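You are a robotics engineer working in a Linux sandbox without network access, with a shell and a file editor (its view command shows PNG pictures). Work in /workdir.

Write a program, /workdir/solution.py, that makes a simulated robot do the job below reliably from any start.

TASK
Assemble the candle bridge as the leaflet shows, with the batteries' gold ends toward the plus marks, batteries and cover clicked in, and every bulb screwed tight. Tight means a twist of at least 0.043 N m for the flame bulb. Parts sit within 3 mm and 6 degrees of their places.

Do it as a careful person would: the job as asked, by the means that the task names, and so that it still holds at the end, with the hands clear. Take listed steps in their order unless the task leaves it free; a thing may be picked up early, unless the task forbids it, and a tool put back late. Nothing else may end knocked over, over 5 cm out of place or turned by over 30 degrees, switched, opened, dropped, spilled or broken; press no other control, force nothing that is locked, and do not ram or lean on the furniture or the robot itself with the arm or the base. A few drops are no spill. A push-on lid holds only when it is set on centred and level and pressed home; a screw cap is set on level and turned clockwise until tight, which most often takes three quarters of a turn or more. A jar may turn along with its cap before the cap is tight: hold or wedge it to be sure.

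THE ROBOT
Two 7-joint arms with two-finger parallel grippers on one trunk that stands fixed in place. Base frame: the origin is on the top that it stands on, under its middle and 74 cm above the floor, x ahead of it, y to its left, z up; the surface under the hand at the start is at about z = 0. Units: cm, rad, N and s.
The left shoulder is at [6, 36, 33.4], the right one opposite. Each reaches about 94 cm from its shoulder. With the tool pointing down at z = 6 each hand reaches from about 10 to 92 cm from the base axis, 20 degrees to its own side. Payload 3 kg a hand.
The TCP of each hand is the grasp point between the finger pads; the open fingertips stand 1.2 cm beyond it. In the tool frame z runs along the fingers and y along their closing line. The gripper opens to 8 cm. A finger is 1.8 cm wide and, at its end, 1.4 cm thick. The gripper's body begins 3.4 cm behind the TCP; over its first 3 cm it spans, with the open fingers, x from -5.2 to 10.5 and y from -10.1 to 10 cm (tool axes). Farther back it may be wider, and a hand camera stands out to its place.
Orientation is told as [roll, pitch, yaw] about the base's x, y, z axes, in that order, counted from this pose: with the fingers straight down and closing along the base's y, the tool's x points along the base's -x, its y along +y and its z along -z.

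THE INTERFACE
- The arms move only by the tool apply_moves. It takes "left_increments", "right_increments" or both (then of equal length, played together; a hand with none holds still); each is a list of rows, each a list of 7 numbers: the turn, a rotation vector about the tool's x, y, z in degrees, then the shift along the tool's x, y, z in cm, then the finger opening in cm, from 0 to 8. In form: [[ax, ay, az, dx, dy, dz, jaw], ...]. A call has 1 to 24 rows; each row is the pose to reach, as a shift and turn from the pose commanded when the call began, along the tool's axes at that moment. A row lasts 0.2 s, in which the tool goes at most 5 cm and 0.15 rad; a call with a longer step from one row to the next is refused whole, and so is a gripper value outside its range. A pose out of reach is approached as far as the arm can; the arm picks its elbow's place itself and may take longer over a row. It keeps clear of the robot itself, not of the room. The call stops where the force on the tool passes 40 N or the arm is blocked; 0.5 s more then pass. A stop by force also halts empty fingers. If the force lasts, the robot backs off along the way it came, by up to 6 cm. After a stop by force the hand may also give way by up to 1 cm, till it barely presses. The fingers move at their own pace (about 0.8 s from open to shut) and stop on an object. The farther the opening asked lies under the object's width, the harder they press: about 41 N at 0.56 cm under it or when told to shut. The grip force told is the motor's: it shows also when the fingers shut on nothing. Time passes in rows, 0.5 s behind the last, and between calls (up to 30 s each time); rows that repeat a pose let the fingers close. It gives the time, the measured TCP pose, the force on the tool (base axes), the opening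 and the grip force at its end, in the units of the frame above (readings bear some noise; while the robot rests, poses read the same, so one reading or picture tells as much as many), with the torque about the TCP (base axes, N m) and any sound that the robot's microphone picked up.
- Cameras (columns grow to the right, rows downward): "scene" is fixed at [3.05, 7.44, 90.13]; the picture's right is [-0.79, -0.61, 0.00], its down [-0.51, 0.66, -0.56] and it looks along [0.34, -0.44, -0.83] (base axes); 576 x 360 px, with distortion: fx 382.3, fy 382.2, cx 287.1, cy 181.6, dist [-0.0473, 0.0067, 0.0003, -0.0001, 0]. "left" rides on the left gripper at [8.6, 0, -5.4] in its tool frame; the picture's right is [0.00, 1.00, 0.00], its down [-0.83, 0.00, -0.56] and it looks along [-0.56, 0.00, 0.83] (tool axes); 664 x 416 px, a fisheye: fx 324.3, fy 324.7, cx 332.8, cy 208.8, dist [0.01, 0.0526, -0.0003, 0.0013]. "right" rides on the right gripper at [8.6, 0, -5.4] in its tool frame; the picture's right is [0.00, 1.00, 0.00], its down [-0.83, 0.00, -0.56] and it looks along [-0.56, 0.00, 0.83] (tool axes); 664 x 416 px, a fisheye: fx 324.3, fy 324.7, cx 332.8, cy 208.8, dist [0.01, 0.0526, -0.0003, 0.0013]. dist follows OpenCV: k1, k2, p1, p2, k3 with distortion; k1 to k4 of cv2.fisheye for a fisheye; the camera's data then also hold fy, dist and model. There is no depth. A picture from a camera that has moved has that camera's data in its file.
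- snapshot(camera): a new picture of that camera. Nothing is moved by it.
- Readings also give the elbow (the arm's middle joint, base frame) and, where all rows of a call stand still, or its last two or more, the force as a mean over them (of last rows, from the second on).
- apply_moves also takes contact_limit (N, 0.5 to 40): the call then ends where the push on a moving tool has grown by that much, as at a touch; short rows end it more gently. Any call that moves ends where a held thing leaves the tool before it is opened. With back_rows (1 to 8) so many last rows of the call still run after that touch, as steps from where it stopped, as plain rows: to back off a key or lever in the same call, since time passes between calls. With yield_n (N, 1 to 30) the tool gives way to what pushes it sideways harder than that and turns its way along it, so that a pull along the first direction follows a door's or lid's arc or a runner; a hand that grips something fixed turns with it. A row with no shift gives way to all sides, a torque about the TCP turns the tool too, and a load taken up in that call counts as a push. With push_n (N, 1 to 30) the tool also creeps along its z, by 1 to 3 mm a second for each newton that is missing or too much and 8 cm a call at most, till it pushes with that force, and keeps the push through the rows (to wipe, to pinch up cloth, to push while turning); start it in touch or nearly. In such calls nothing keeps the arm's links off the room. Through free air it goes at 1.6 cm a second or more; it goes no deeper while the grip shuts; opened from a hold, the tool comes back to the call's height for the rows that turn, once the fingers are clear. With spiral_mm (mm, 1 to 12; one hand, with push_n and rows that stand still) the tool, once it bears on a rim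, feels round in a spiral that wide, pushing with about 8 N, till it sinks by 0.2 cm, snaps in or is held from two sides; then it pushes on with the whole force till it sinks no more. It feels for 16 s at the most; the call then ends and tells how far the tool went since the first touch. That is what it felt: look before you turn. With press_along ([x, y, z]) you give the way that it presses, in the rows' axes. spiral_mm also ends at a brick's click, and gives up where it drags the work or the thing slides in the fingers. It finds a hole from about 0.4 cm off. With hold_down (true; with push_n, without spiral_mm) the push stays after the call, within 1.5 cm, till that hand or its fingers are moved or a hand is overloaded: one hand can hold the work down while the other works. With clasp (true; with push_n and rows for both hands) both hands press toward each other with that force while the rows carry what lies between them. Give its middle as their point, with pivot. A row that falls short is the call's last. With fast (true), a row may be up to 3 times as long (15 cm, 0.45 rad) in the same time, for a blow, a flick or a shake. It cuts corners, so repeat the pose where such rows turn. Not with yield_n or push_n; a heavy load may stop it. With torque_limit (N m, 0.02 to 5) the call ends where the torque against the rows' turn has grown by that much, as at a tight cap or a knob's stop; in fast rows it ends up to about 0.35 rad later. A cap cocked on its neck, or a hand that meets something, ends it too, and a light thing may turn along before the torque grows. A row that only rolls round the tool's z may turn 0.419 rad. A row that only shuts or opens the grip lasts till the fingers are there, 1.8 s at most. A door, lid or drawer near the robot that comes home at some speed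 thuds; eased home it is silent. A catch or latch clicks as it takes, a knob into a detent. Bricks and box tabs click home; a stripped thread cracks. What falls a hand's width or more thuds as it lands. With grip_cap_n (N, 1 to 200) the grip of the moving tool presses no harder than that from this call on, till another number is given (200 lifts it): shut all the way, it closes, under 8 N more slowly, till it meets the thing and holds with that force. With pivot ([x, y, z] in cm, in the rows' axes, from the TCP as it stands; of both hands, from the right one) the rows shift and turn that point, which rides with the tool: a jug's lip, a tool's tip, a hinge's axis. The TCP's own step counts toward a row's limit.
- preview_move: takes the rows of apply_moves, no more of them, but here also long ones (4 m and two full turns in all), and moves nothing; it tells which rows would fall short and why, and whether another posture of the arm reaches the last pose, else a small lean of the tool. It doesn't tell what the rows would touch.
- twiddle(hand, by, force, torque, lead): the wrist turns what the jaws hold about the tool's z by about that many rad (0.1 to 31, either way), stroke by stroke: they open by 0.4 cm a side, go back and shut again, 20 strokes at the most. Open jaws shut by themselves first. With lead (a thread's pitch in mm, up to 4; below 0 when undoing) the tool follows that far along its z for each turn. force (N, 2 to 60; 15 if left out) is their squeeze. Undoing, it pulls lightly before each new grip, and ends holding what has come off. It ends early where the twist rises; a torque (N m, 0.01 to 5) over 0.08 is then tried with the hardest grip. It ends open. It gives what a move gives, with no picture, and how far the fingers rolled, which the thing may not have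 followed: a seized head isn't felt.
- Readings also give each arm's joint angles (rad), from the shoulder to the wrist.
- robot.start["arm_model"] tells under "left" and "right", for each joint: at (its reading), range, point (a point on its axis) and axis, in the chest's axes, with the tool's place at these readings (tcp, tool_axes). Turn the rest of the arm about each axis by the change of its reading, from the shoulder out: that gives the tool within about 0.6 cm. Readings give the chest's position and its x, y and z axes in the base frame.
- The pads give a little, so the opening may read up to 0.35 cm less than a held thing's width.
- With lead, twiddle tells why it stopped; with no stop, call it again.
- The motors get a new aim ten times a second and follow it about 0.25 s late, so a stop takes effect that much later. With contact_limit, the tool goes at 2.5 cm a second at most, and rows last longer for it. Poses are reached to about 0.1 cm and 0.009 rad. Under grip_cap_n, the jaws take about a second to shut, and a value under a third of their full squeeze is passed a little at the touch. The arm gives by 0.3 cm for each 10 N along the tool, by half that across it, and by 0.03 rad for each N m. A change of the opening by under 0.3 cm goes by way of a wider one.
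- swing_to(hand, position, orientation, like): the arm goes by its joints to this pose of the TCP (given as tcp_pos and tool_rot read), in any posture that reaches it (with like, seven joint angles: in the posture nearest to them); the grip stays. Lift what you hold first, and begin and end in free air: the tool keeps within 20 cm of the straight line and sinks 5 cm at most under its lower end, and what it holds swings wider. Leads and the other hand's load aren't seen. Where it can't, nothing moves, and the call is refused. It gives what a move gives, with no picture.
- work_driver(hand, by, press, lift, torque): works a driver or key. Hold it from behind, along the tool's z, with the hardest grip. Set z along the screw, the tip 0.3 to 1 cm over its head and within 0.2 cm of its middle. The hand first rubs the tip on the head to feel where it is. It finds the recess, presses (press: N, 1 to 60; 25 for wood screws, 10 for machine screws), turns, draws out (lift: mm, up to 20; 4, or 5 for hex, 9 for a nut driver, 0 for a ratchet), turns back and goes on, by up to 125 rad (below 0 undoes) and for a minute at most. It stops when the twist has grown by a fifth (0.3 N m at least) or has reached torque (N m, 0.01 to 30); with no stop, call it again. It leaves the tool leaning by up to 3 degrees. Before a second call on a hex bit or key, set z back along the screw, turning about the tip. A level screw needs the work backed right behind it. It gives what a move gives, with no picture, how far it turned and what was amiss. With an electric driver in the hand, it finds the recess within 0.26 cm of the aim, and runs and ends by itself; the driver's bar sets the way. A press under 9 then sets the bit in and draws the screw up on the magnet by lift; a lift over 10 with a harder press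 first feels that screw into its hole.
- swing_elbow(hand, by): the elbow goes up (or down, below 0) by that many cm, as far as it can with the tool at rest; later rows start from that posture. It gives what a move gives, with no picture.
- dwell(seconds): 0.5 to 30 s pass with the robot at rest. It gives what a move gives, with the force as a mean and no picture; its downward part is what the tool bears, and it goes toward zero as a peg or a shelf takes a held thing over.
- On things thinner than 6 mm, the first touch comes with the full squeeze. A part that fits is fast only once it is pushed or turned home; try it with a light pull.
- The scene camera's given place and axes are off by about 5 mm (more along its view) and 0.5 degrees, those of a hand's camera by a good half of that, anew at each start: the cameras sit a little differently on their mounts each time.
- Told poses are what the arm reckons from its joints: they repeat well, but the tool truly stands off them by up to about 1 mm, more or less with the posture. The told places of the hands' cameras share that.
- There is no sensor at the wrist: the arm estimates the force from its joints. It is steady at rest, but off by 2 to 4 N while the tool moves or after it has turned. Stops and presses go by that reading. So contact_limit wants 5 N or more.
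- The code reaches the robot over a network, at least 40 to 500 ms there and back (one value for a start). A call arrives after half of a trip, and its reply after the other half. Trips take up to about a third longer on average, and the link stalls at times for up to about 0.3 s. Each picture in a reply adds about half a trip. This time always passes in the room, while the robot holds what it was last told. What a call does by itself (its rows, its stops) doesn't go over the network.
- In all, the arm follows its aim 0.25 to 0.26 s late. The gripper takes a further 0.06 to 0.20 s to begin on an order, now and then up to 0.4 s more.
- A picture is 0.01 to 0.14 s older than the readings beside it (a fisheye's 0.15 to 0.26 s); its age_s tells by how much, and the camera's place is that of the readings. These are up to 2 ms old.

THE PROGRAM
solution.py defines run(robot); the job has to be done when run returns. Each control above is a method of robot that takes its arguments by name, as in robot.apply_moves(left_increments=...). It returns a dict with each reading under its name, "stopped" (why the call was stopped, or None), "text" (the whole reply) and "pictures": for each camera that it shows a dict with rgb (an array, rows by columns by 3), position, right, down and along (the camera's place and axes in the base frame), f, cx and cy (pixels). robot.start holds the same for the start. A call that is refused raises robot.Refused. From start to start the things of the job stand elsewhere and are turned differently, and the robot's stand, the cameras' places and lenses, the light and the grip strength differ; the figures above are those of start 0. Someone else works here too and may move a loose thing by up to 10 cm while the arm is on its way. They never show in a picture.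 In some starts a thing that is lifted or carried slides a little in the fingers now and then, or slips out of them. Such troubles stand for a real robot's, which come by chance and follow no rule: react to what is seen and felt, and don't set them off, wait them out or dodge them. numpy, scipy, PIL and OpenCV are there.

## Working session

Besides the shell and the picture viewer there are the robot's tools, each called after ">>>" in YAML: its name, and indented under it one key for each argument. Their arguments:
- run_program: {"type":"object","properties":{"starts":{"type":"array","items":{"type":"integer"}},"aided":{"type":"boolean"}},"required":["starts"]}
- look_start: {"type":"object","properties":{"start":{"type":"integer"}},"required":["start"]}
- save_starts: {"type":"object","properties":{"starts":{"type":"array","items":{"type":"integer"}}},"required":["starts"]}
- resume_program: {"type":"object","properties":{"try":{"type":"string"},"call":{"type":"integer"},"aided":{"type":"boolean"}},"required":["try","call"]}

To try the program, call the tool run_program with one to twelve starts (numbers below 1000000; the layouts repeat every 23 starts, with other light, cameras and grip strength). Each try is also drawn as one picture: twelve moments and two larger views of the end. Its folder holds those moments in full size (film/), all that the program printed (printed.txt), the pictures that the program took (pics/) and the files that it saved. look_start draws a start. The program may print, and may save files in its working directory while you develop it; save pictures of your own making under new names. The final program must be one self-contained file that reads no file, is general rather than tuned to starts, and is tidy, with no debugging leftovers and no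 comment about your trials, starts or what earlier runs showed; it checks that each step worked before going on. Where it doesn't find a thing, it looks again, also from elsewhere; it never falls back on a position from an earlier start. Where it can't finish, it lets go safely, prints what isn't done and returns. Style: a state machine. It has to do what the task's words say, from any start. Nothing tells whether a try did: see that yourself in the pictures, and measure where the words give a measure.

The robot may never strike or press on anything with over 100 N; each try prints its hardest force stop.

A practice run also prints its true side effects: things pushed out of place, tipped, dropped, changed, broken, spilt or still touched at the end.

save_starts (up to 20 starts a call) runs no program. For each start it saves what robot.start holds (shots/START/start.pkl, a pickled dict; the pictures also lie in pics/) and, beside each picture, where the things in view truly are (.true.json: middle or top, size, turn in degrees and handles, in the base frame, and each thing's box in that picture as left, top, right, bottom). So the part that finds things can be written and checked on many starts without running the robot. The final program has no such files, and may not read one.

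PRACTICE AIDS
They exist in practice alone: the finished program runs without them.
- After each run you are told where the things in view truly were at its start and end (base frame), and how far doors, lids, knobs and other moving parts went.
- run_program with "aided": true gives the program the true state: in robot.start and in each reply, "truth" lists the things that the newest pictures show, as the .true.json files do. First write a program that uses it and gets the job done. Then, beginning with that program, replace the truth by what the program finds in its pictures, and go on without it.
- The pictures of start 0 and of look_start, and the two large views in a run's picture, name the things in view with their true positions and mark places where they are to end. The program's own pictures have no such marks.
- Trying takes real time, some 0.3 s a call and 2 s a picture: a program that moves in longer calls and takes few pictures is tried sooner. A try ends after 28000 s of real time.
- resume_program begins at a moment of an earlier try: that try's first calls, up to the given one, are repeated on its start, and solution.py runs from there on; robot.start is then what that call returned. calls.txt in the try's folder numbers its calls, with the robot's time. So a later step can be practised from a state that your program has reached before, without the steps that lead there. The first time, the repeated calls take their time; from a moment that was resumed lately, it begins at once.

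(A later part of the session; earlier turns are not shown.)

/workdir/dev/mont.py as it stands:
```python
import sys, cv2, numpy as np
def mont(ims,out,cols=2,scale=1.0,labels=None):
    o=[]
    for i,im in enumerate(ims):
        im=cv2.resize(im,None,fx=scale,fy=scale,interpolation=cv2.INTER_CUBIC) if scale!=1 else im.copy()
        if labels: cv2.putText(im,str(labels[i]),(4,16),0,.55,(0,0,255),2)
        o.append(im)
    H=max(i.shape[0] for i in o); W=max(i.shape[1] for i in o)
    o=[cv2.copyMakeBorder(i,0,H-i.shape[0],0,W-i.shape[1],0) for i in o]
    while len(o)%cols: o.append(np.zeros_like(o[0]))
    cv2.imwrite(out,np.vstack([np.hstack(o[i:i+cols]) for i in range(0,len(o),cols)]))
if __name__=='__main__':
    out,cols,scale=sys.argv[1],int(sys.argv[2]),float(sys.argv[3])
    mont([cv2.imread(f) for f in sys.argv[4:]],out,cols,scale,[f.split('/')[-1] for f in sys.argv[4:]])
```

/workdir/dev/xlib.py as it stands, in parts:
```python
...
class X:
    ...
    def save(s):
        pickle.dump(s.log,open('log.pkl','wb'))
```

View /workdir/v/a.png

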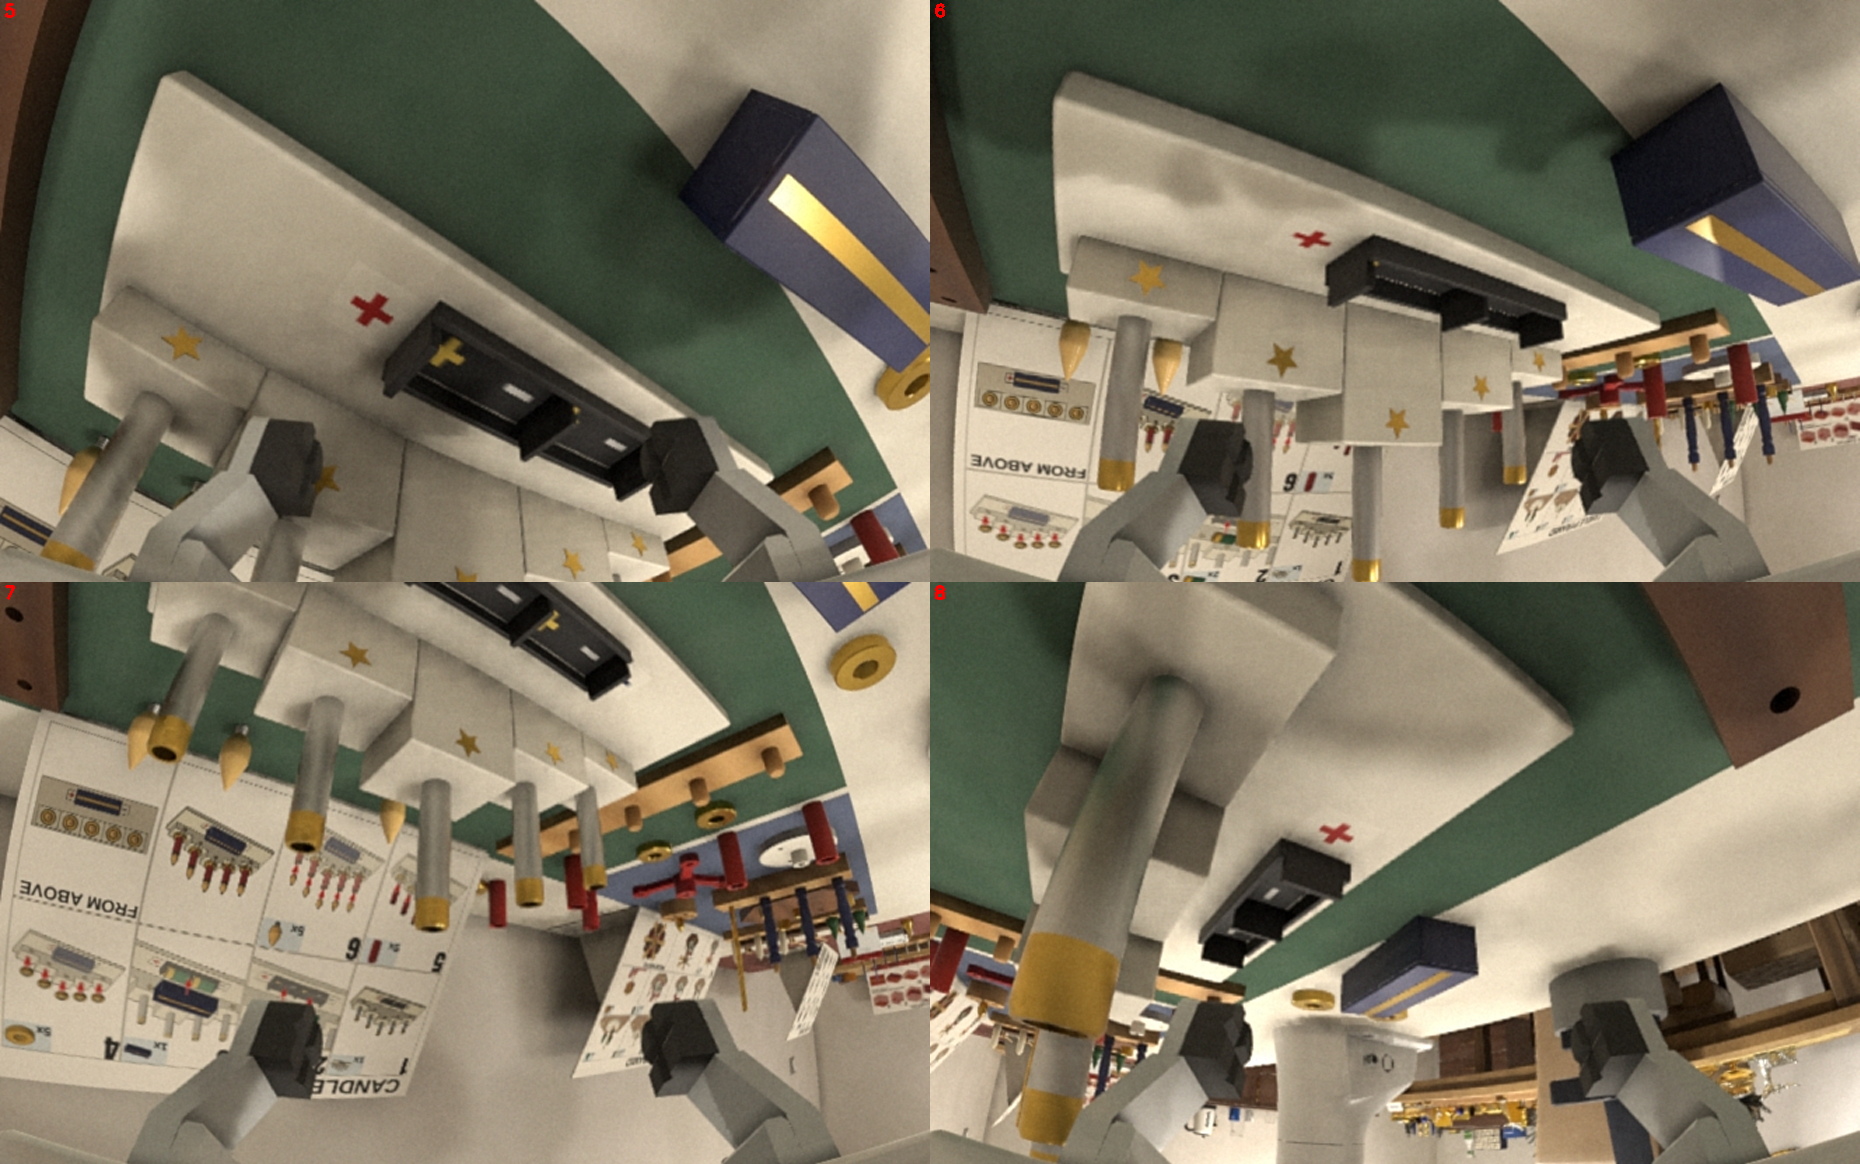

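View /workdir/v/b.png

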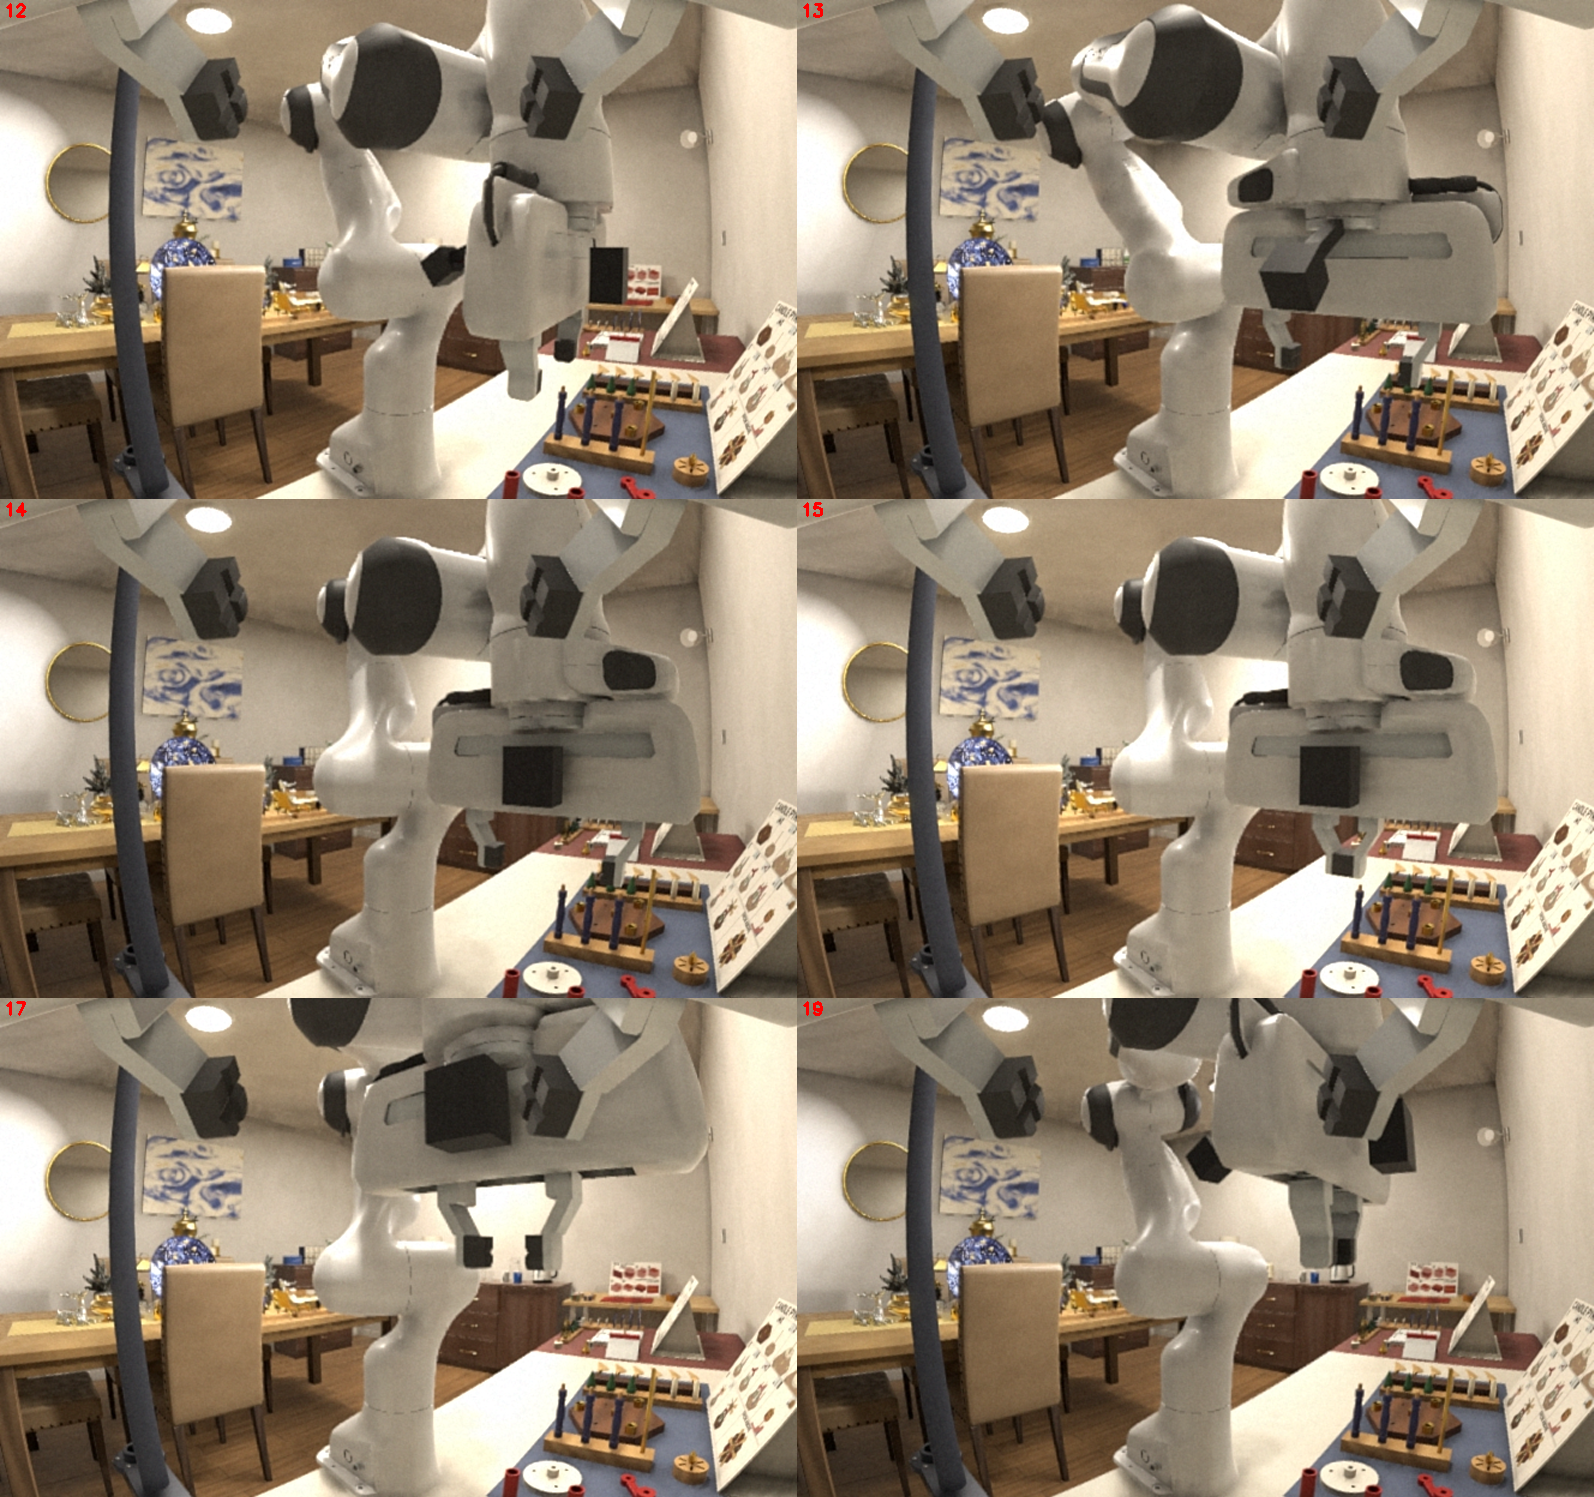

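```bash
cd /workdir
cat > dev/cam.py <<'EOF'
import numpy as np, cv2, json, pickle
from scipy.spatial.transform import Rotation as Rot
from scipy.optimize import least_squares
class Cam:
    def __init__(s,pic,he=np.zeros(6)):
        s.pic=pic; s.rgb=pic['rgb']
        R=np.array([pic['right'],pic['down'],pic['along']],float).T
        u,_,vt=np.linalg.svd(R); s.R0=u@vt; s.p0=np.array(pic['position'],float)
        s.f=np.array([pic['f'],pic['fy']]); s.c=np.array([pic['cx'],pic['cy']]); s.k=np.array(pic['dist'],float)
        s.set(he)
    def set(s,he):
        s.R=s.R0@Rot.from_rotvec(he[3:]).as_matrix(); s.p=s.p0+s.R0@he[:3]
    def proj(s,P):
        q=(np.asarray(P,float)-s.p)@s.R
        r=np.hypot(q[...,0],q[...,1])+1e-12; t=np.arctan2(r,q[...,2]); t2=t*t; k=s.k
        td=t*(1+t2*(k[0]+t2*(k[1]+t2*(k[2]+t2*k[3]))))
        return q[...,:2]*(td/r)[...,None]*s.f+s.c
    def ray(s,uv):
        m=(np.asarray(uv,float)-s.c)/s.f; td=np.hypot(m[...,0],m[...,1])+1e-12; t=td.copy(); k=s.k
        for _ in range(8):
            t2=t*t
            t=t-(t*(1+t2*(k[0]+t2*(k[1]+t2*(k[2]+t2*k[3]))))-td)/(1+t2*(3*k[0]+t2*(5*k[1]+t2*(7*k[2]+t2*9*k[3]))))
        d=np.concatenate([m*(np.sin(t)/td)[...,None],np.cos(t)[...,None]],-1)
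        return d@s.R.T
    def plane(s,uv,z):
        d=s.ray(uv); return s.p+d*((z-s.p[2])/d[...,2])[...,None]
def tri(cams,uvs):
    A=np.zeros((3,3)); b=np.zeros(3)
    for c,u in zip(cams,uvs):
        d=c.ray(u); M=np.eye(3)-np.outer(d,d); A+=M; b+=M@c.p
    return np.linalg.solve(A,b)
def loadpic(path):
    d=json.load(open(path.replace('.png','.json'))); d['rgb']=cv2.imread(path)[:,:,::-1].copy(); return d
def sift_he(pics):
    cams=[Cam(p) for p in pics]; sift=cv2.SIFT_create(contrastThreshold=.015)
    F=[]
    for c in cams:
        m=np.full(c.rgb.shape[:2],255,np.uint8); m[290:,:230]=0; m[290:,435:]=0; m[380:]=0
        k,d=sift.detectAndCompute(cv2.cvtColor(c.rgb,cv2.COLOR_RGB2GRAY),m); F.append((np.array([q.pt for q in k])-.25,d))
    bf=cv2.BFMatcher(); M=[]
    for i in range(len(cams)):
        for j in range(i):
            if np.linalg.norm(cams[i].p-cams[j].p)<3: continue
            mm=[(a.queryIdx,a.trainIdx) for a,b in bf.knnMatch(F[i][1],F[j][1],k=2) if a.distance<.75*b.distance]
            if mm: mm=np.array(mm); M.append((i,j,F[i][0][mm[:,0]],F[j][0][mm[:,1]]))
    def res(he):
        for c in cams: c.set(he)
        o=[]
        for i,j,a,b in M:
            da,db=cams[i].ray(a),cams[j].ray(b); t=cams[j].p-cams[i].p
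            na,nb=np.cross(t,da),np.cross(t,db)
            o.append(324*np.sum(na*db,1)/np.sqrt((na**2).sum(1)+(nb**2).sum(1)))
        return np.concatenate(o)
    he=np.zeros(6)
    for sc in (3,1,.4):
        r=least_squares(res,he,loss='cauchy',f_scale=sc,x_scale=[.1]*3+[.003]*3); he=r.x
    e=res(he); J=r.jac
    print('n',len(e),'inl',(abs(e)<1).sum(),'med',np.median(abs(e[abs(e)<2])),'he',np.round(he[:3],3),np.round(np.degrees(he[3:]),3),'sd',np.round(np.sqrt(np.diag(np.linalg.inv(J.T@J)))*.35*np.r_[1,1,1,57,57,57],3))
    return he
EOF
cat > dev/t1.py <<'EOF'
import sys; sys.path.insert(0,'/workdir/dev')
from cam import *
for r in ('003_start21','004_start11'):
    L=pickle.load(open(f'runs/{r}/log.pkl','rb'))
    pics=[l['pic'] for l in L if l['cam']=='right'][:12]
    he=sift_he(pics); np.save(f'runs/{r}/he.npy',he)
    sift_he(pics[::2]); sift_he(pics[1::2])
R0=np.diag([-1.,1,-1])
for s in range(8):
    d=pickle.load(open(f'shots/{s}/start.pkl','rb'))
    for h in ('left','right'):
        p=d['pictures'][h]; R=Rot.from_euler('xyz',d[h+'_tool_rot']).as_matrix()@R0
        print(s,h,np.round(R.T@(p['position']-d[h+'_tcp_pos']),2),np.round(R.T@p['along'],3),np.round(R.T@p['right'],3),p['f'],p['fy'],p['cx'],p['cy'],p['dist'],p['rgb'].shape)
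EOF
python3 dev/t1.py
```

```text
n 6808 inl 4792 med 0.19976073465833033 he [63.09  -0.187 -0.658] [-0.162 -0.06  -0.009] sd [3.345 0.034 0.034 0.012 0.011 0.006]
n 1936 inl 1319 med 0.19403891092253567 he [120.965  -0.337  -1.137] [-0.252 -0.059 -0.018] sd [10.137  0.091  0.103  0.019  0.021  0.011]
n 784 inl 527 med 0.15434260614334488 he [103.434  -0.36   -0.937] [-0.239 -0.23  -0.149] sd [31.477  0.12   0.249  0.164  0.075  0.058]
n 4412 inl 1716 med 0.1895221730261828 he [-0.342 -0.081  0.222] [-0.148 -0.18  -0.129] sd [0.01  0.011 0.024 0.015 0.015 0.016]
n 933 inl 296 med 0.22245215079464553 he [-0.375 -0.074  0.205] [-0.141 -0.141 -0.125] sd [0.024 0.045 0.071 0.038 0.047 0.06 ]
n 904 inl 325 med 0.1397157979163192 he [-0.295 -0.089  0.082] [-0.208 -0.268 -0.052] sd [0.013 0.022 0.057 0.041 0.022 0.032]
0 left [ 8.62 -0.05 -5.42] [-0.561  0.     0.828] [0.001 1.    0.   ] 324.3 324.7 332.8 208.8 [ 0.01    0.0526 -0.0003  0.0013] (416, 664, 3)
0 right [ 8.74  0.01 -5.4 ] [-0.562  0.     0.827] [ 0.  1. -0.] 324.3 324.7 332.8 208.8 [ 0.01    0.0526 -0.0003  0.0013] (416, 664, 3)
1 left [ 8.65  0.06 -5.4 ] [-0.56  -0.     0.829] [-0.001  1.    -0.   ] 324.3 324.7 332.8 208.8 [ 0.01    0.0526 -0.0003  0.0013] (416, 664, 3)
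1 right [ 8.51  0.01 -5.4 ] [-0.561  0.     0.828] [0.001 1.    0.   ] 324.3 324.7 332.8 208.8 [ 0.01    0.0526 -0.0003  0.0013] (416, 664, 3)
2 left [ 8.58  0.04 -5.4 ] [-0.562 -0.002  0.827] [-0.001  1.     0.002] 324.3 324.7 332.8 208.8 [ 0.01    0.0526 -0.0003  0.0013] (416, 664, 3)
2 right [ 8.58 -0.15 -5.4 ] [-0.562 -0.001  0.827] [0.    1.    0.002] 324.3 324.7 332.8 208.8 [ 0.01    0.0526 -0.0003  0.0013] (416, 664, 3)
3 left [ 8.67  0.06 -5.38] [-0.563 -0.002  0.827] [-0.001  1.     0.002] 324.3 324.7 332.8 208.8 [ 0.01    0.0526 -0.0003  0.0013] (416, 664, 3)
3 right [ 8.49  0.04 -5.41] [-0.564 -0.     0.826] [-0.  1.  0.] 324.3 324.7 332.8 208.8 [ 0.01    0.0526 -0.0003  0.0013] (416, 664, 3)
4 left [ 8.55  0.05 -5.42] [-0.562  0.     0.827] [-0.     1.    -0.001] 324.3 324.7 332.8 208.8 [ 0.01    0.0526 -0.0003  0.0013] (416, 664, 3)
4 right [ 8.56 -0.14 -5.43] [-0.562  0.001  0.827] [-0.001  1.    -0.002] 324.3 324.7 332.8 208.8 [ 0.01    0.0526 -0.0003  0.0013] (416, 664, 3)
5 left [ 8.69  0.01 -5.43] [-0.562  0.     0.827] [ 0.  1. -0.] 324.3 324.7 332.8 208.8 [ 0.01    0.0526 -0.0003  0.0013] (416, 664, 3)
5 right [ 8.63  0.11 -5.4 ] [-0.562  0.001  0.827] [-0.     1.    -0.001] 324.3 324.7 332.8 208.8 [ 0.01    0.0526 -0.0003  0.0013] (416, 664, 3)
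6 left [ 8.57 -0.04 -5.42] [-0.562  0.001  0.827] [0.002 1.    0.   ] 324.3 324.7 332.8 208.8 [ 0.01    0.0526 -0.0003  0.0013] (416, 664, 3)
6 right [ 8.74 -0.04 -5.38] [-0.563 -0.     0.827] [0.002 1.    0.002] 324.3 324.7 332.8 208.8 [ 0.01    0.0526 -0.0003  0.0013] (416, 664, 3)
7 left [ 8.64 -0.01 -5.4 ] [-0.563  0.     0.827] [ 0.  1. -0.] 324.3 324.7 332.8 208.8 [ 0.01    0.0526 -0.0003  0.0013] (416, 664, 3)
7 right [ 8.59  0.08 -5.42] [-0.562 -0.     0.827] [0.001 1.    0.001] 324.3 324.7 332.8 208.8 [ 0.01    0.0526 -0.0003  0.0013] (416, 664, 3)
```

```bash
cd /workdir; cat > dev/rect.py <<'EOF'
import sys; sys.path.insert(0,'/workdir/dev')
from cam import *
from mont import mont
def rect(c,o,ex,ey,xr,yr,ppc=40,grid=1.):
    xs=np.arange(xr[0],xr[1],1/ppc); ys=np.arange(yr[1],yr[0],-1/ppc)
    P=np.array(o,float)+xs[None,:,None]*np.array(ex,float)+ys[:,None,None]*np.array(ey,float)
    uv=c.proj(P).astype(np.float32)
    im=cv2.remap(c.rgb[:,:,::-1],uv[...,0],uv[...,1],cv2.INTER_CUBIC)
    im=(255*(im/255.)**.7).astype(np.uint8)
    if grid:
        for x in np.arange(np.ceil(xr[0]),xr[1],grid):
            for y in np.arange(np.ceil(yr[0]),yr[1],grid):
                cv2.circle(im,(int(round((x-xr[0])*ppc)),int(round((yr[1]-y)*ppc))),1,(255,255,0),-1)
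            cv2.putText(im,'%g'%x,(int((x-xr[0])*ppc)-6,12),0,.35,(255,0,255),1)
        for y in np.arange(np.ceil(yr[0]),yr[1],grid): cv2.putText(im,'%g'%y,(0,int((yr[1]-y)*ppc)+4),0,.35,(255,0,255),1)
    return im
EOF
cat > dev/t2.py <<'EOF'
import sys; sys.path.insert(0,'/workdir/dev')
from rect import *
L=pickle.load(open('runs/004_start11/log.pkl','rb')); he=np.load('runs/004_start11/he.npy')
a=np.radians(-88); ex=np.array([np.cos(a),np.sin(a),0]); ey=np.array([-np.sin(a),np.cos(a),0]); o=np.array([33.8,3.2,0])
ims=[rect(Cam(L[0]['pic'],he),o+[0,0,1.2],ex,ey,(-18,18),(-8,8),36),
 rect(Cam(L[6]['pic'],he),o+3.5*ey,ex,[0,0,1],(-18,18),(-1,16),36),
 rect(Cam(L[7]['pic'],he),o+3.5*ey,ex,[0,0,1],(-18,18),(-1,16),36)]
mont(ims,'v/a.png',1)
EOF
python3 dev/t2.py
```

```text
(no output)
```

View /workdir/v/a.png

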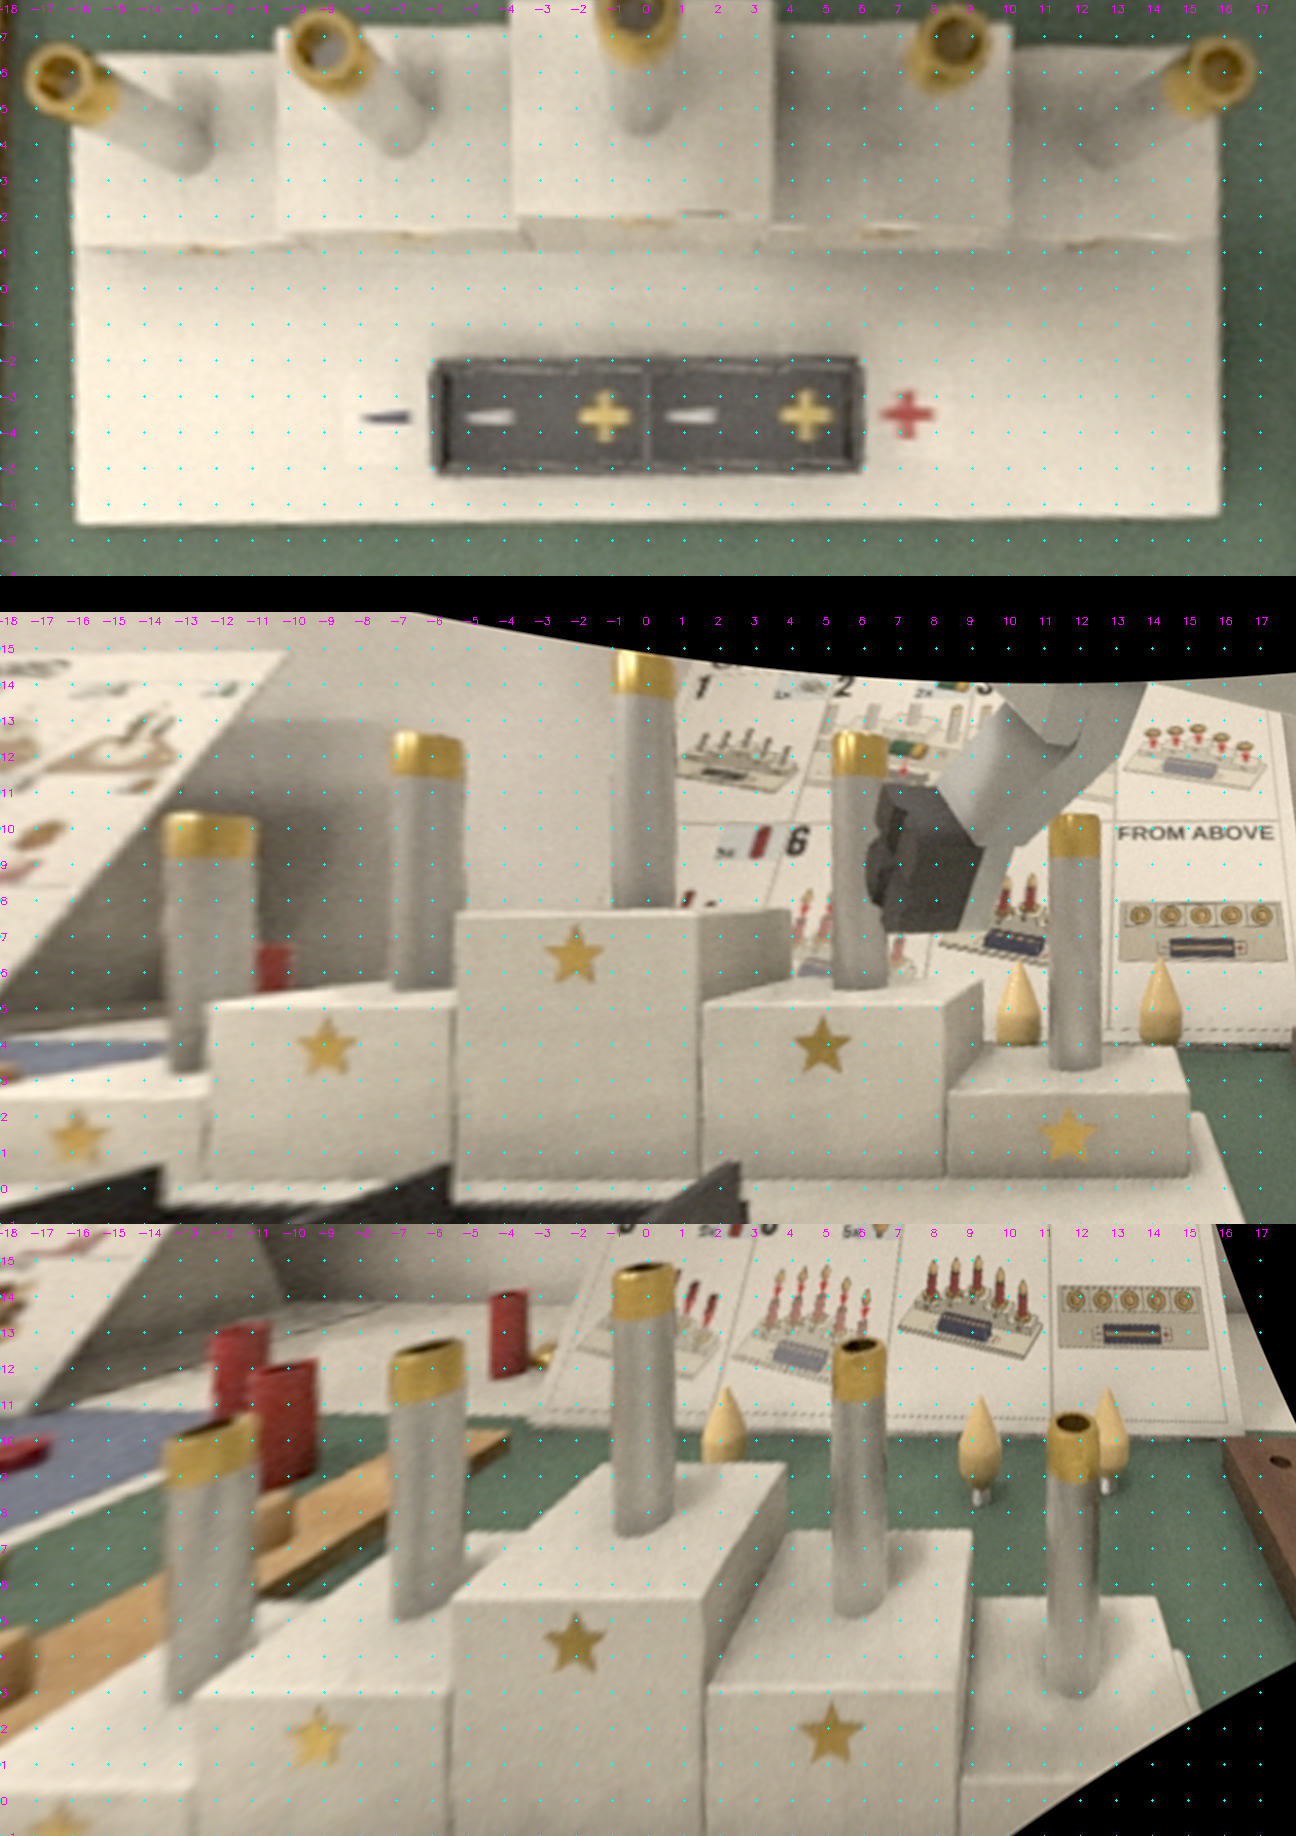

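```bash
cd /workdir
mkdir -p src; cat > src/a_head.py <<'EOF'
"""Assembles the candle bridge: batteries, cover, drip rings, sleeves and bulbs, in the leaflet's order.

All lengths are in cm and all places in the base frame, unless a name or a comment says otherwise.
"""
import itertools
from collections import namedtuple

import cv2
import numpy as np
from scipy import ndimage
from scipy.spatial.transform import Rotation

HANDS = ("left", "right")
UP = np.array([0.0, 0.0, 1.0])
TOOL_DOWN = np.diag([-1.0, 1.0, -1.0])


# ---------------------------------------------------------------- geometry

def vec(*values):
    return np.array(values, float)


def norm(v):
    return np.linalg.norm(v, axis=-1)


def dot(a, b):
    return np.sum(a * b, axis=-1)


def unit(v):
    return v / (norm(v)[..., None] + 1e-12)


def wrap(angle):
    return (angle + np.pi) % (2 * np.pi) - np.pi


def turn(axis, angle):
    """Rotation matrices about one unit axis, for one angle or an array of them."""
    k = np.cross(np.eye(3), axis)
    angle = np.asarray(angle, float)[..., None, None]
    return np.eye(3) + np.sin(angle) * k + (1 - np.cos(angle)) * (k @ k)


def from_rotvec(v):
    return Rotation.from_rotvec(v).as_matrix()


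def to_rotvec(R):
    return Rotation.from_matrix(R).as_rotvec()


def tool_axes(yaw, pitch=0.0, roll=0.0):
    """The tool's axes; a pitch below zero leans the hand toward its camera's side."""
    return turn(UP, yaw) @ turn(vec(0, 1, 0), pitch) @ turn(vec(1, 0, 0), roll) @ TOOL_DOWN


class Pose(namedtuple("Pose", "p R")):
    """A place and axes."""

    def apply(self, points):
        return np.asarray(points, float) @ self.R.T + self.p

    def local(self, points):
        return (np.asarray(points, float) - self.p) @ self.R

    def times(self, other):
        return Pose(self.apply(other.p), self.R @ other.R)

    def inverse(self):
        return Pose(-self.p @ self.R, self.R.T)

    def shifted(self, by):
        return Pose(self.p + by, self.R)

    def raised(self, by):
        return self.shifted(by * UP)

    def at_height(self, z):
        return self.raised(z - self.p[2])

    def nudged(self, step):
        """Shifted by step[:3] and turned about its own origin by step[3:], in the outer axes."""
        return Pose(self.p + step[:3], from_rotvec(step[3:]) @ self.R)

    def toward(self, other, share):
        return Pose(self.p + share * (other.p - self.p), self.R @ from_rotvec(share * to_rotvec(self.R.T @ other.R)))

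    def gap(self, other):
        """Distance and angle to another pose."""
        return norm(other.p - self.p), norm(to_rotvec(self.R.T @ other.R))


def level_pose(x, y, z, yaw):
    return Pose(vec(x, y, z), turn(UP, yaw))


def heading(direction):
    return np.arctan2(direction[1], direction[0])
EOF
cat > src/b_kin.py <<'EOF'


# ---------------------------------------------------------------- arm kinematics

def angle_about(axis, a, b):
    """The turn about an axis that takes the direction of a to that of b."""
    return np.arctan2(dot(np.cross(a, b), axis), dot(a, b) - dot(a, axis) * dot(b, axis))


def two_turns(first, second, a, b, sign):
    """Angles for which turn(first) @ turn(second) takes a to b; the two axes are at right angles."""
    normal = np.cross(first, second)
    along_first, along_second = dot(b, first), dot(a, second)
    rest = dot(a, a) - along_first ** 2 - along_second ** 2
    middle = (along_first[..., None] * first + along_second[..., None] * second
              + sign * np.sqrt(np.maximum(rest, 0))[..., None] * normal)
    return angle_about(first, middle, b), angle_about(second, a, middle), rest >= 0


def rotate(R, v):
    return np.einsum("...ij,...j->...i", R, v)


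class Arm:
    """Forward and inverse kinematics of one arm, from the model that the robot tells."""

    def __init__(self, model, chest):
        self.at = np.array(model["at"])
        self.low, self.high = np.array(model["range"]).T
        self.points = chest.apply(model["point"])
        self.axes = unit(np.array(model["axis"]) @ chest.R.T)
        u, _, vt = np.linalg.svd(chest.R @ np.array(model["tool_axes"]).T)
        self.tool = Pose(chest.apply(model["tcp"]), u @ vt)
        self.shoulder = self.points[0]

    def joints(self, q):
        """Places and axes of the seven joints, and the tool's place and axes, for postures q."""
        R = np.broadcast_to(np.eye(3), q.shape[:-1] + (3, 3))
        t = np.zeros(q.shape[:-1] + (3,))
        places, axes = [], []
        for i in range(7):
            places.append(rotate(R, self.points[i]) + t)
            axes.append(rotate(R, self.axes[i]))
            R = R @ turn(self.axes[i], q[..., i] - self.at[i])
            t = places[-1] - rotate(R, self.points[i])
        return np.stack(places, -2), np.stack(axes, -2), rotate(R, self.tool.p) + t, R @ self.tool.R

    def postures(self, p, R, last):
        """Postures [4 branches, ..., 7] that give the tool pose (p, R) with the last joint at `last`,
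        and by how much each stays inside the joint ranges (below zero where it does not exist)."""
        w, c, shoulder, wrist = self.axes, self.points, self.shoulder, self.points[4]
        whole = R @ self.tool.R.T
        forearm = whole @ turn(w[6], self.at[6] - last)
        reach = p + rotate(whole, c[6] - self.tool.p) + rotate(forearm, wrist - c[6]) - shoulder
        a, b = wrist - c[3], shoulder - c[3]
        cosine = (a @ a + b @ b - dot(reach, reach)) / (2 * norm(a) * norm(b))
        folded = angle_about(w[3], a, b)
        d4 = folded - np.sign(folded) * np.arccos(np.clip(cosine, -1, 1))
        back = -rotate(np.swapaxes(forearm, -1, -2), reach)
        bent = rotate(turn(w[3], -d4), b) - a
        found, margins = [], []
        for wrist_sign in (1, -1):
            d5, d6, exists = two_turns(w[4], w[5], back, bent, wrist_sign)
            upper = forearm @ turn(w[5], -d6) @ turn(w[4], -d5) @ turn(w[3], -d4)
            for shoulder_sign in (1, -1):
                d1, d2, _ = two_turns(w[0], w[1], np.broadcast_to(w[2], reach.shape), rotate(upper, w[2]), shoulder_sign)
                d3 = angle_about(w[2], w[1], rotate(turn(w[1], -d2) @ turn(w[0], -d1) @ upper, w[1]))
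                q = self.at + np.stack([d1, d2, d3, d4, d5, d6, np.broadcast_to(last - self.at[6], d1.shape)], -1)
                middle = (self.low + self.high) / 2
                q = middle + wrap(q - middle)
                margin = np.minimum(q - self.low, self.high - q).min(-1)
                found.append(q)
                margins.append(np.where(exists & (np.abs(cosine) < 1), margin, -1.0))
        return np.array(found), np.array(margins)
EOF
cat > dev/t3.py <<'EOF'
exec(open('/workdir/src/a_head.py').read()); exec(open('/workdir/src/b_kin.py').read())
import pickle, json, time
def arms(d):
    ch=Pose(np.array(d['chest position']),np.array(d['chest axes']).T)
    return {h:Arm(d['arm_model'][h],ch) for h in HANDS}
def truth(s):
    th={}
    for c in ['scene','left','right']:
        for t in json.load(open(f'/workdir/shots/{s}/pics/000_{c}.true.json'))['things']: th[(t['name'],tuple(t['centre']))]=t
    return list(th.values())
if __name__=='__main__':
    d=pickle.load(open('shots/0/start.pkl','rb')); A=arms(d)
    rng=np.random.default_rng(0)
    for h in HANDS:
        a=A[h]; q=rng.uniform(a.low,a.high,(1000,7)); q[:,3]=rng.uniform(.6,3,1000)
        P,ax,p,R=a.joints(q); t=time.time(); Q,M=a.postures(p,R,q[:,6]); t=time.time()-t
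        e=np.abs(Q-q).max(-1).min(0); print(h,np.percentile(e,[50,90,99]),t)
    yaws=np.radians(np.arange(-180,180,15)); 
    def best(a,p,pitch=0):
        R=np.array([tool_axes(y,pitch) for y in yaws])[:,None]
        l=np.linspace(a.low[6],a.high[6],60)[None,:]
        Q,M=a.postures(np.array(p,float),R,l); return M.max()
    for z in (1.3,5,12,20):
        print('z',z,' '.join('%d:%.2f'%(r,best(A['right'],[6+r,-36,z])) for r in (10,13,16,19,22,25,28,31,34,70,74,77,80,83)))
    for s in range(23):
        T=truth(s); b=[t for t in T if t['name']=='candle bridge'][0]; B=level_pose(*b['centre'][:2],0,np.radians(b['yaw']))
        pts=[B.apply([x,3.5,z]) for x,z in zip((-12,-6,0,6,12),(10.4,12.6,14.8,12.6,10.4))]+[B.apply([0,-3.5,4])]
        print(s,'L',[int(norm(p[:2]-[6,36])) for p in pts],'R',[int(norm(p[:2]-[6,-36])) for p in pts],
          [(t['name'][-4:],int(norm(np.array(t['centre'][:2])-[6,36])),int(norm(np.array(t['centre'][:2])-[6,-36]))) for t in T if t is not b and not any(29<norm(np.array(t['centre'][:2])-[6,y])<76 for y in (36,-36))])
EOF
python3 dev/t3.py
```

```text
left [0.00014917 0.00068777 0.00871319] 0.026180505752563477
right [0.00015637 0.00102194 0.01075118] 0.015405893325805664
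z 1.3 10:0.00 13:0.07 16:0.15 19:0.23 22:0.30 25:0.38 28:0.38 31:0.32 34:0.36 70:0.81 74:0.68 77:0.55 80:-1.00 83:-1.00
z 5 10:-0.04 13:0.04 16:0.12 19:0.20 22:0.28 25:0.34 28:0.28 31:0.23 34:0.30 70:0.89 74:0.76 77:0.63 80:0.41 83:-1.00
z 12 10:-0.08 13:0.00 16:0.09 19:0.17 22:0.15 25:0.13 28:0.10 31:0.16 34:0.26 70:1.01 74:0.88 77:0.76 80:0.56 83:-1.00
z 20 10:-0.18 13:-0.13 16:-0.11 19:-0.09 22:-0.07 25:0.02 28:0.11 31:0.19 34:0.28 70:1.13 74:0.99 77:0.86 80:0.57 83:-1.00
0 L [75, 79, 83, 88, 92, 88] R [17, 23, 29, 34, 40, 28] []
1 L [59, 54, 49, 44, 40, 54] R [30, 34, 39, 44, 49, 43] []
2 L [36, 41, 45, 50, 55, 41] R [57, 52, 47, 43, 39, 43] []
3 L [46, 51, 56, 61, 66, 52] R [51, 46, 43, 40, 37, 37] []
4 L [38, 41, 46, 50, 55, 41] R [58, 53, 48, 44, 39, 44] [('eeve', 28, 78)]
5 L [68, 74, 79, 85, 91, 77] R [27, 26, 26, 27, 30, 19] [('eeve', 82, 15), ('bulb', 85, 13)]
6 L [50, 49, 48, 49, 50, 55] R [22, 22, 24, 27, 31, 18] []
7 L [39, 38, 37, 37, 38, 44] R [32, 36, 41, 45, 50, 37] [('ring', 23, 78)]
8 L [51, 52, 54, 57, 60, 61] R [21, 22, 25, 29, 33, 20] []
9 L [62, 57, 51, 46, 41, 55] R [27, 30, 34, 39, 44, 40] []
10 L [45, 50, 55, 60, 65, 51] R [48, 44, 40, 36, 33, 35] []
11 L [37, 40, 45, 49, 54, 40] R [59, 54, 50, 45, 41, 46] [('eeve', 18, 77), ('eeve', 28, 80)]
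12 L [50, 56, 61, 67, 73, 61] R [32, 29, 26, 24, 24, 20] [('bulb', 83, 12), ('bulb', 90, 19)]
13 L [41, 46, 51, 57, 62, 48] R [48, 44, 40, 36, 33, 35] [('tery', 77, 27)]
14 L [44, 49, 53, 58, 63, 49] R [49, 44, 39, 35, 32, 35] []
15 L [38, 41, 46, 50, 55, 41] R [58, 53, 48, 44, 39, 44] [('ring', 19, 76)]
16 L [80, 74, 68, 62, 56, 69] R [19, 18, 18, 20, 23, 25] [('bulb', 90, 21)]
17 L [53, 58, 63, 69, 74, 61] R [43, 40, 37, 35, 34, 31] []
18 L [99, 98, 98, 97, 98, 91] R [35, 32, 29, 26, 26, 22] []
19 L [36, 40, 45, 49, 54, 40] R [58, 53, 48, 44, 40, 44] []
20 L [40, 43, 47, 52, 56, 42] R [57, 52, 47, 42, 37, 43] [('ring', 16, 76), ('eeve', 14, 78), ('eeve', 20, 78), ('ring', 26, 76)]
21 L [31, 36, 41, 46, 51, 38] R [53, 47, 42, 37, 32, 39] []
22 L [60, 66, 71, 76, 82, 68] R [36, 33, 31, 30, 31, 24] []
```

```bash
cd /workdir; cat > dev/e3.py <<'EOF'
import pickle,time
def pose_of(r,h): return Pose(np.array(r[h+'_tcp_pos']),Rotation.from_euler('xyz',r[h+'_tool_rot']).as_matrix()@TOOL_DOWN)
def rpy(R): return Rotation.from_matrix(R@TOOL_DOWN).as_euler('xyz').tolist()
def rows(P,poses,jaw=8.): return [[*np.degrees(to_rotvec(P.R.T@q.R)).tolist(),*P.local(q.p).tolist(),jaw] for q in poses]
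def extra(r): return [l for l in r['text'].split('\n') if not l.startswith(('left_','right_','chest','clock'))]
def run(robot):
    d=robot.start; ch=Pose(np.array(d['chest position']),np.array(d['chest axes']).T)
    A={h:Arm(d['arm_model'][h],ch) for h in HANDS}; a=A['right']
    r=robot.swing_to(hand='left',position=[40,55,40],orientation=[0,0,0]); print(r['clock'],extra(r))
    r=robot.swing_to(hand='right',position=[45,-36,35],orientation=[0,0,0]); print(r['clock'],extra(r))
    P=pose_of(r,'right'); rng=np.random.default_rng(1); out=[]; t0=time.time()
    l=np.linspace(a.low[6],a.high[6],90)
    while len(out)<500:
        if len(out)<380:
            rad=rng.uniform(11,27); az=rng.uniform(-2,1.7); p=vec(6+rad*np.cos(az),-36+rad*np.sin(az),rng.choice([2,5,12,18]))
        else:
            p=vec(rng.uniform(-3,20),rng.uniform(-18,26),rng.choice([2,5,14]))
        R=tool_axes(rng.uniform(-np.pi,np.pi),rng.choice([0,0,-.4,.4]))
        Q,M=a.postures(p,R,l)
        if M.max()<.02: continue
        t=robot.preview_move(right_increments=rows(P,[Pose(p,R)]))['text']
        out.append((p,R,t))
    print('previews',time.time()-t0)
    pickle.dump((out,r['right_joint angles']),open('prev.pkl','wb'))
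    for rad,az,z in ((20,-1.2,6),(17,-1.2,6),(19,-1.2,14)):
        p=vec(6+rad*np.cos(az),-36+rad*np.sin(az),z); best=None
        for y in np.radians(np.arange(-180,180,15)):
            if np.cos(y-az)>-.3: continue
            R=tool_axes(y); Q,M=a.postures(p,R,l); Q2,M2=a.postures(p+8*UP,R,l); m=np.minimum(M,M2); i=np.unravel_index(m.argmax(),m.shape)
            if best is None or m[i]>best[0]: best=(m[i],y,R,Q2[i],Q[i])
        print('plan',rad,z,np.round(best[0],2),np.degrees(best[1]),np.round(best[3],2),np.round(best[4],2))
        try:
            r=robot.swing_to(hand='right',position=(p+8*UP).tolist(),orientation=rpy(best[2]),like=best[3].tolist())
        except robot.Refused as e:
            print('refused',e); continue
        print(r['clock'],r['right_tcp_pos'],r['right_joint angles'],extra(r))
        P=pose_of(r,'right')
        for dz in (-8,0,8):
            r=robot.apply_moves(right_increments=rows(P,[P.raised(dz*k/8) for k in range(1,9)])); P=pose_of(r,'right')
            print('  ',r['clock'],r['right_tcp_pos'],r['right_joint angles'],r['stopped'],extra(r))
EOF
cat src/a_head.py src/b_kin.py dev/e3.py > solution.py
```

```text
(no output)
```

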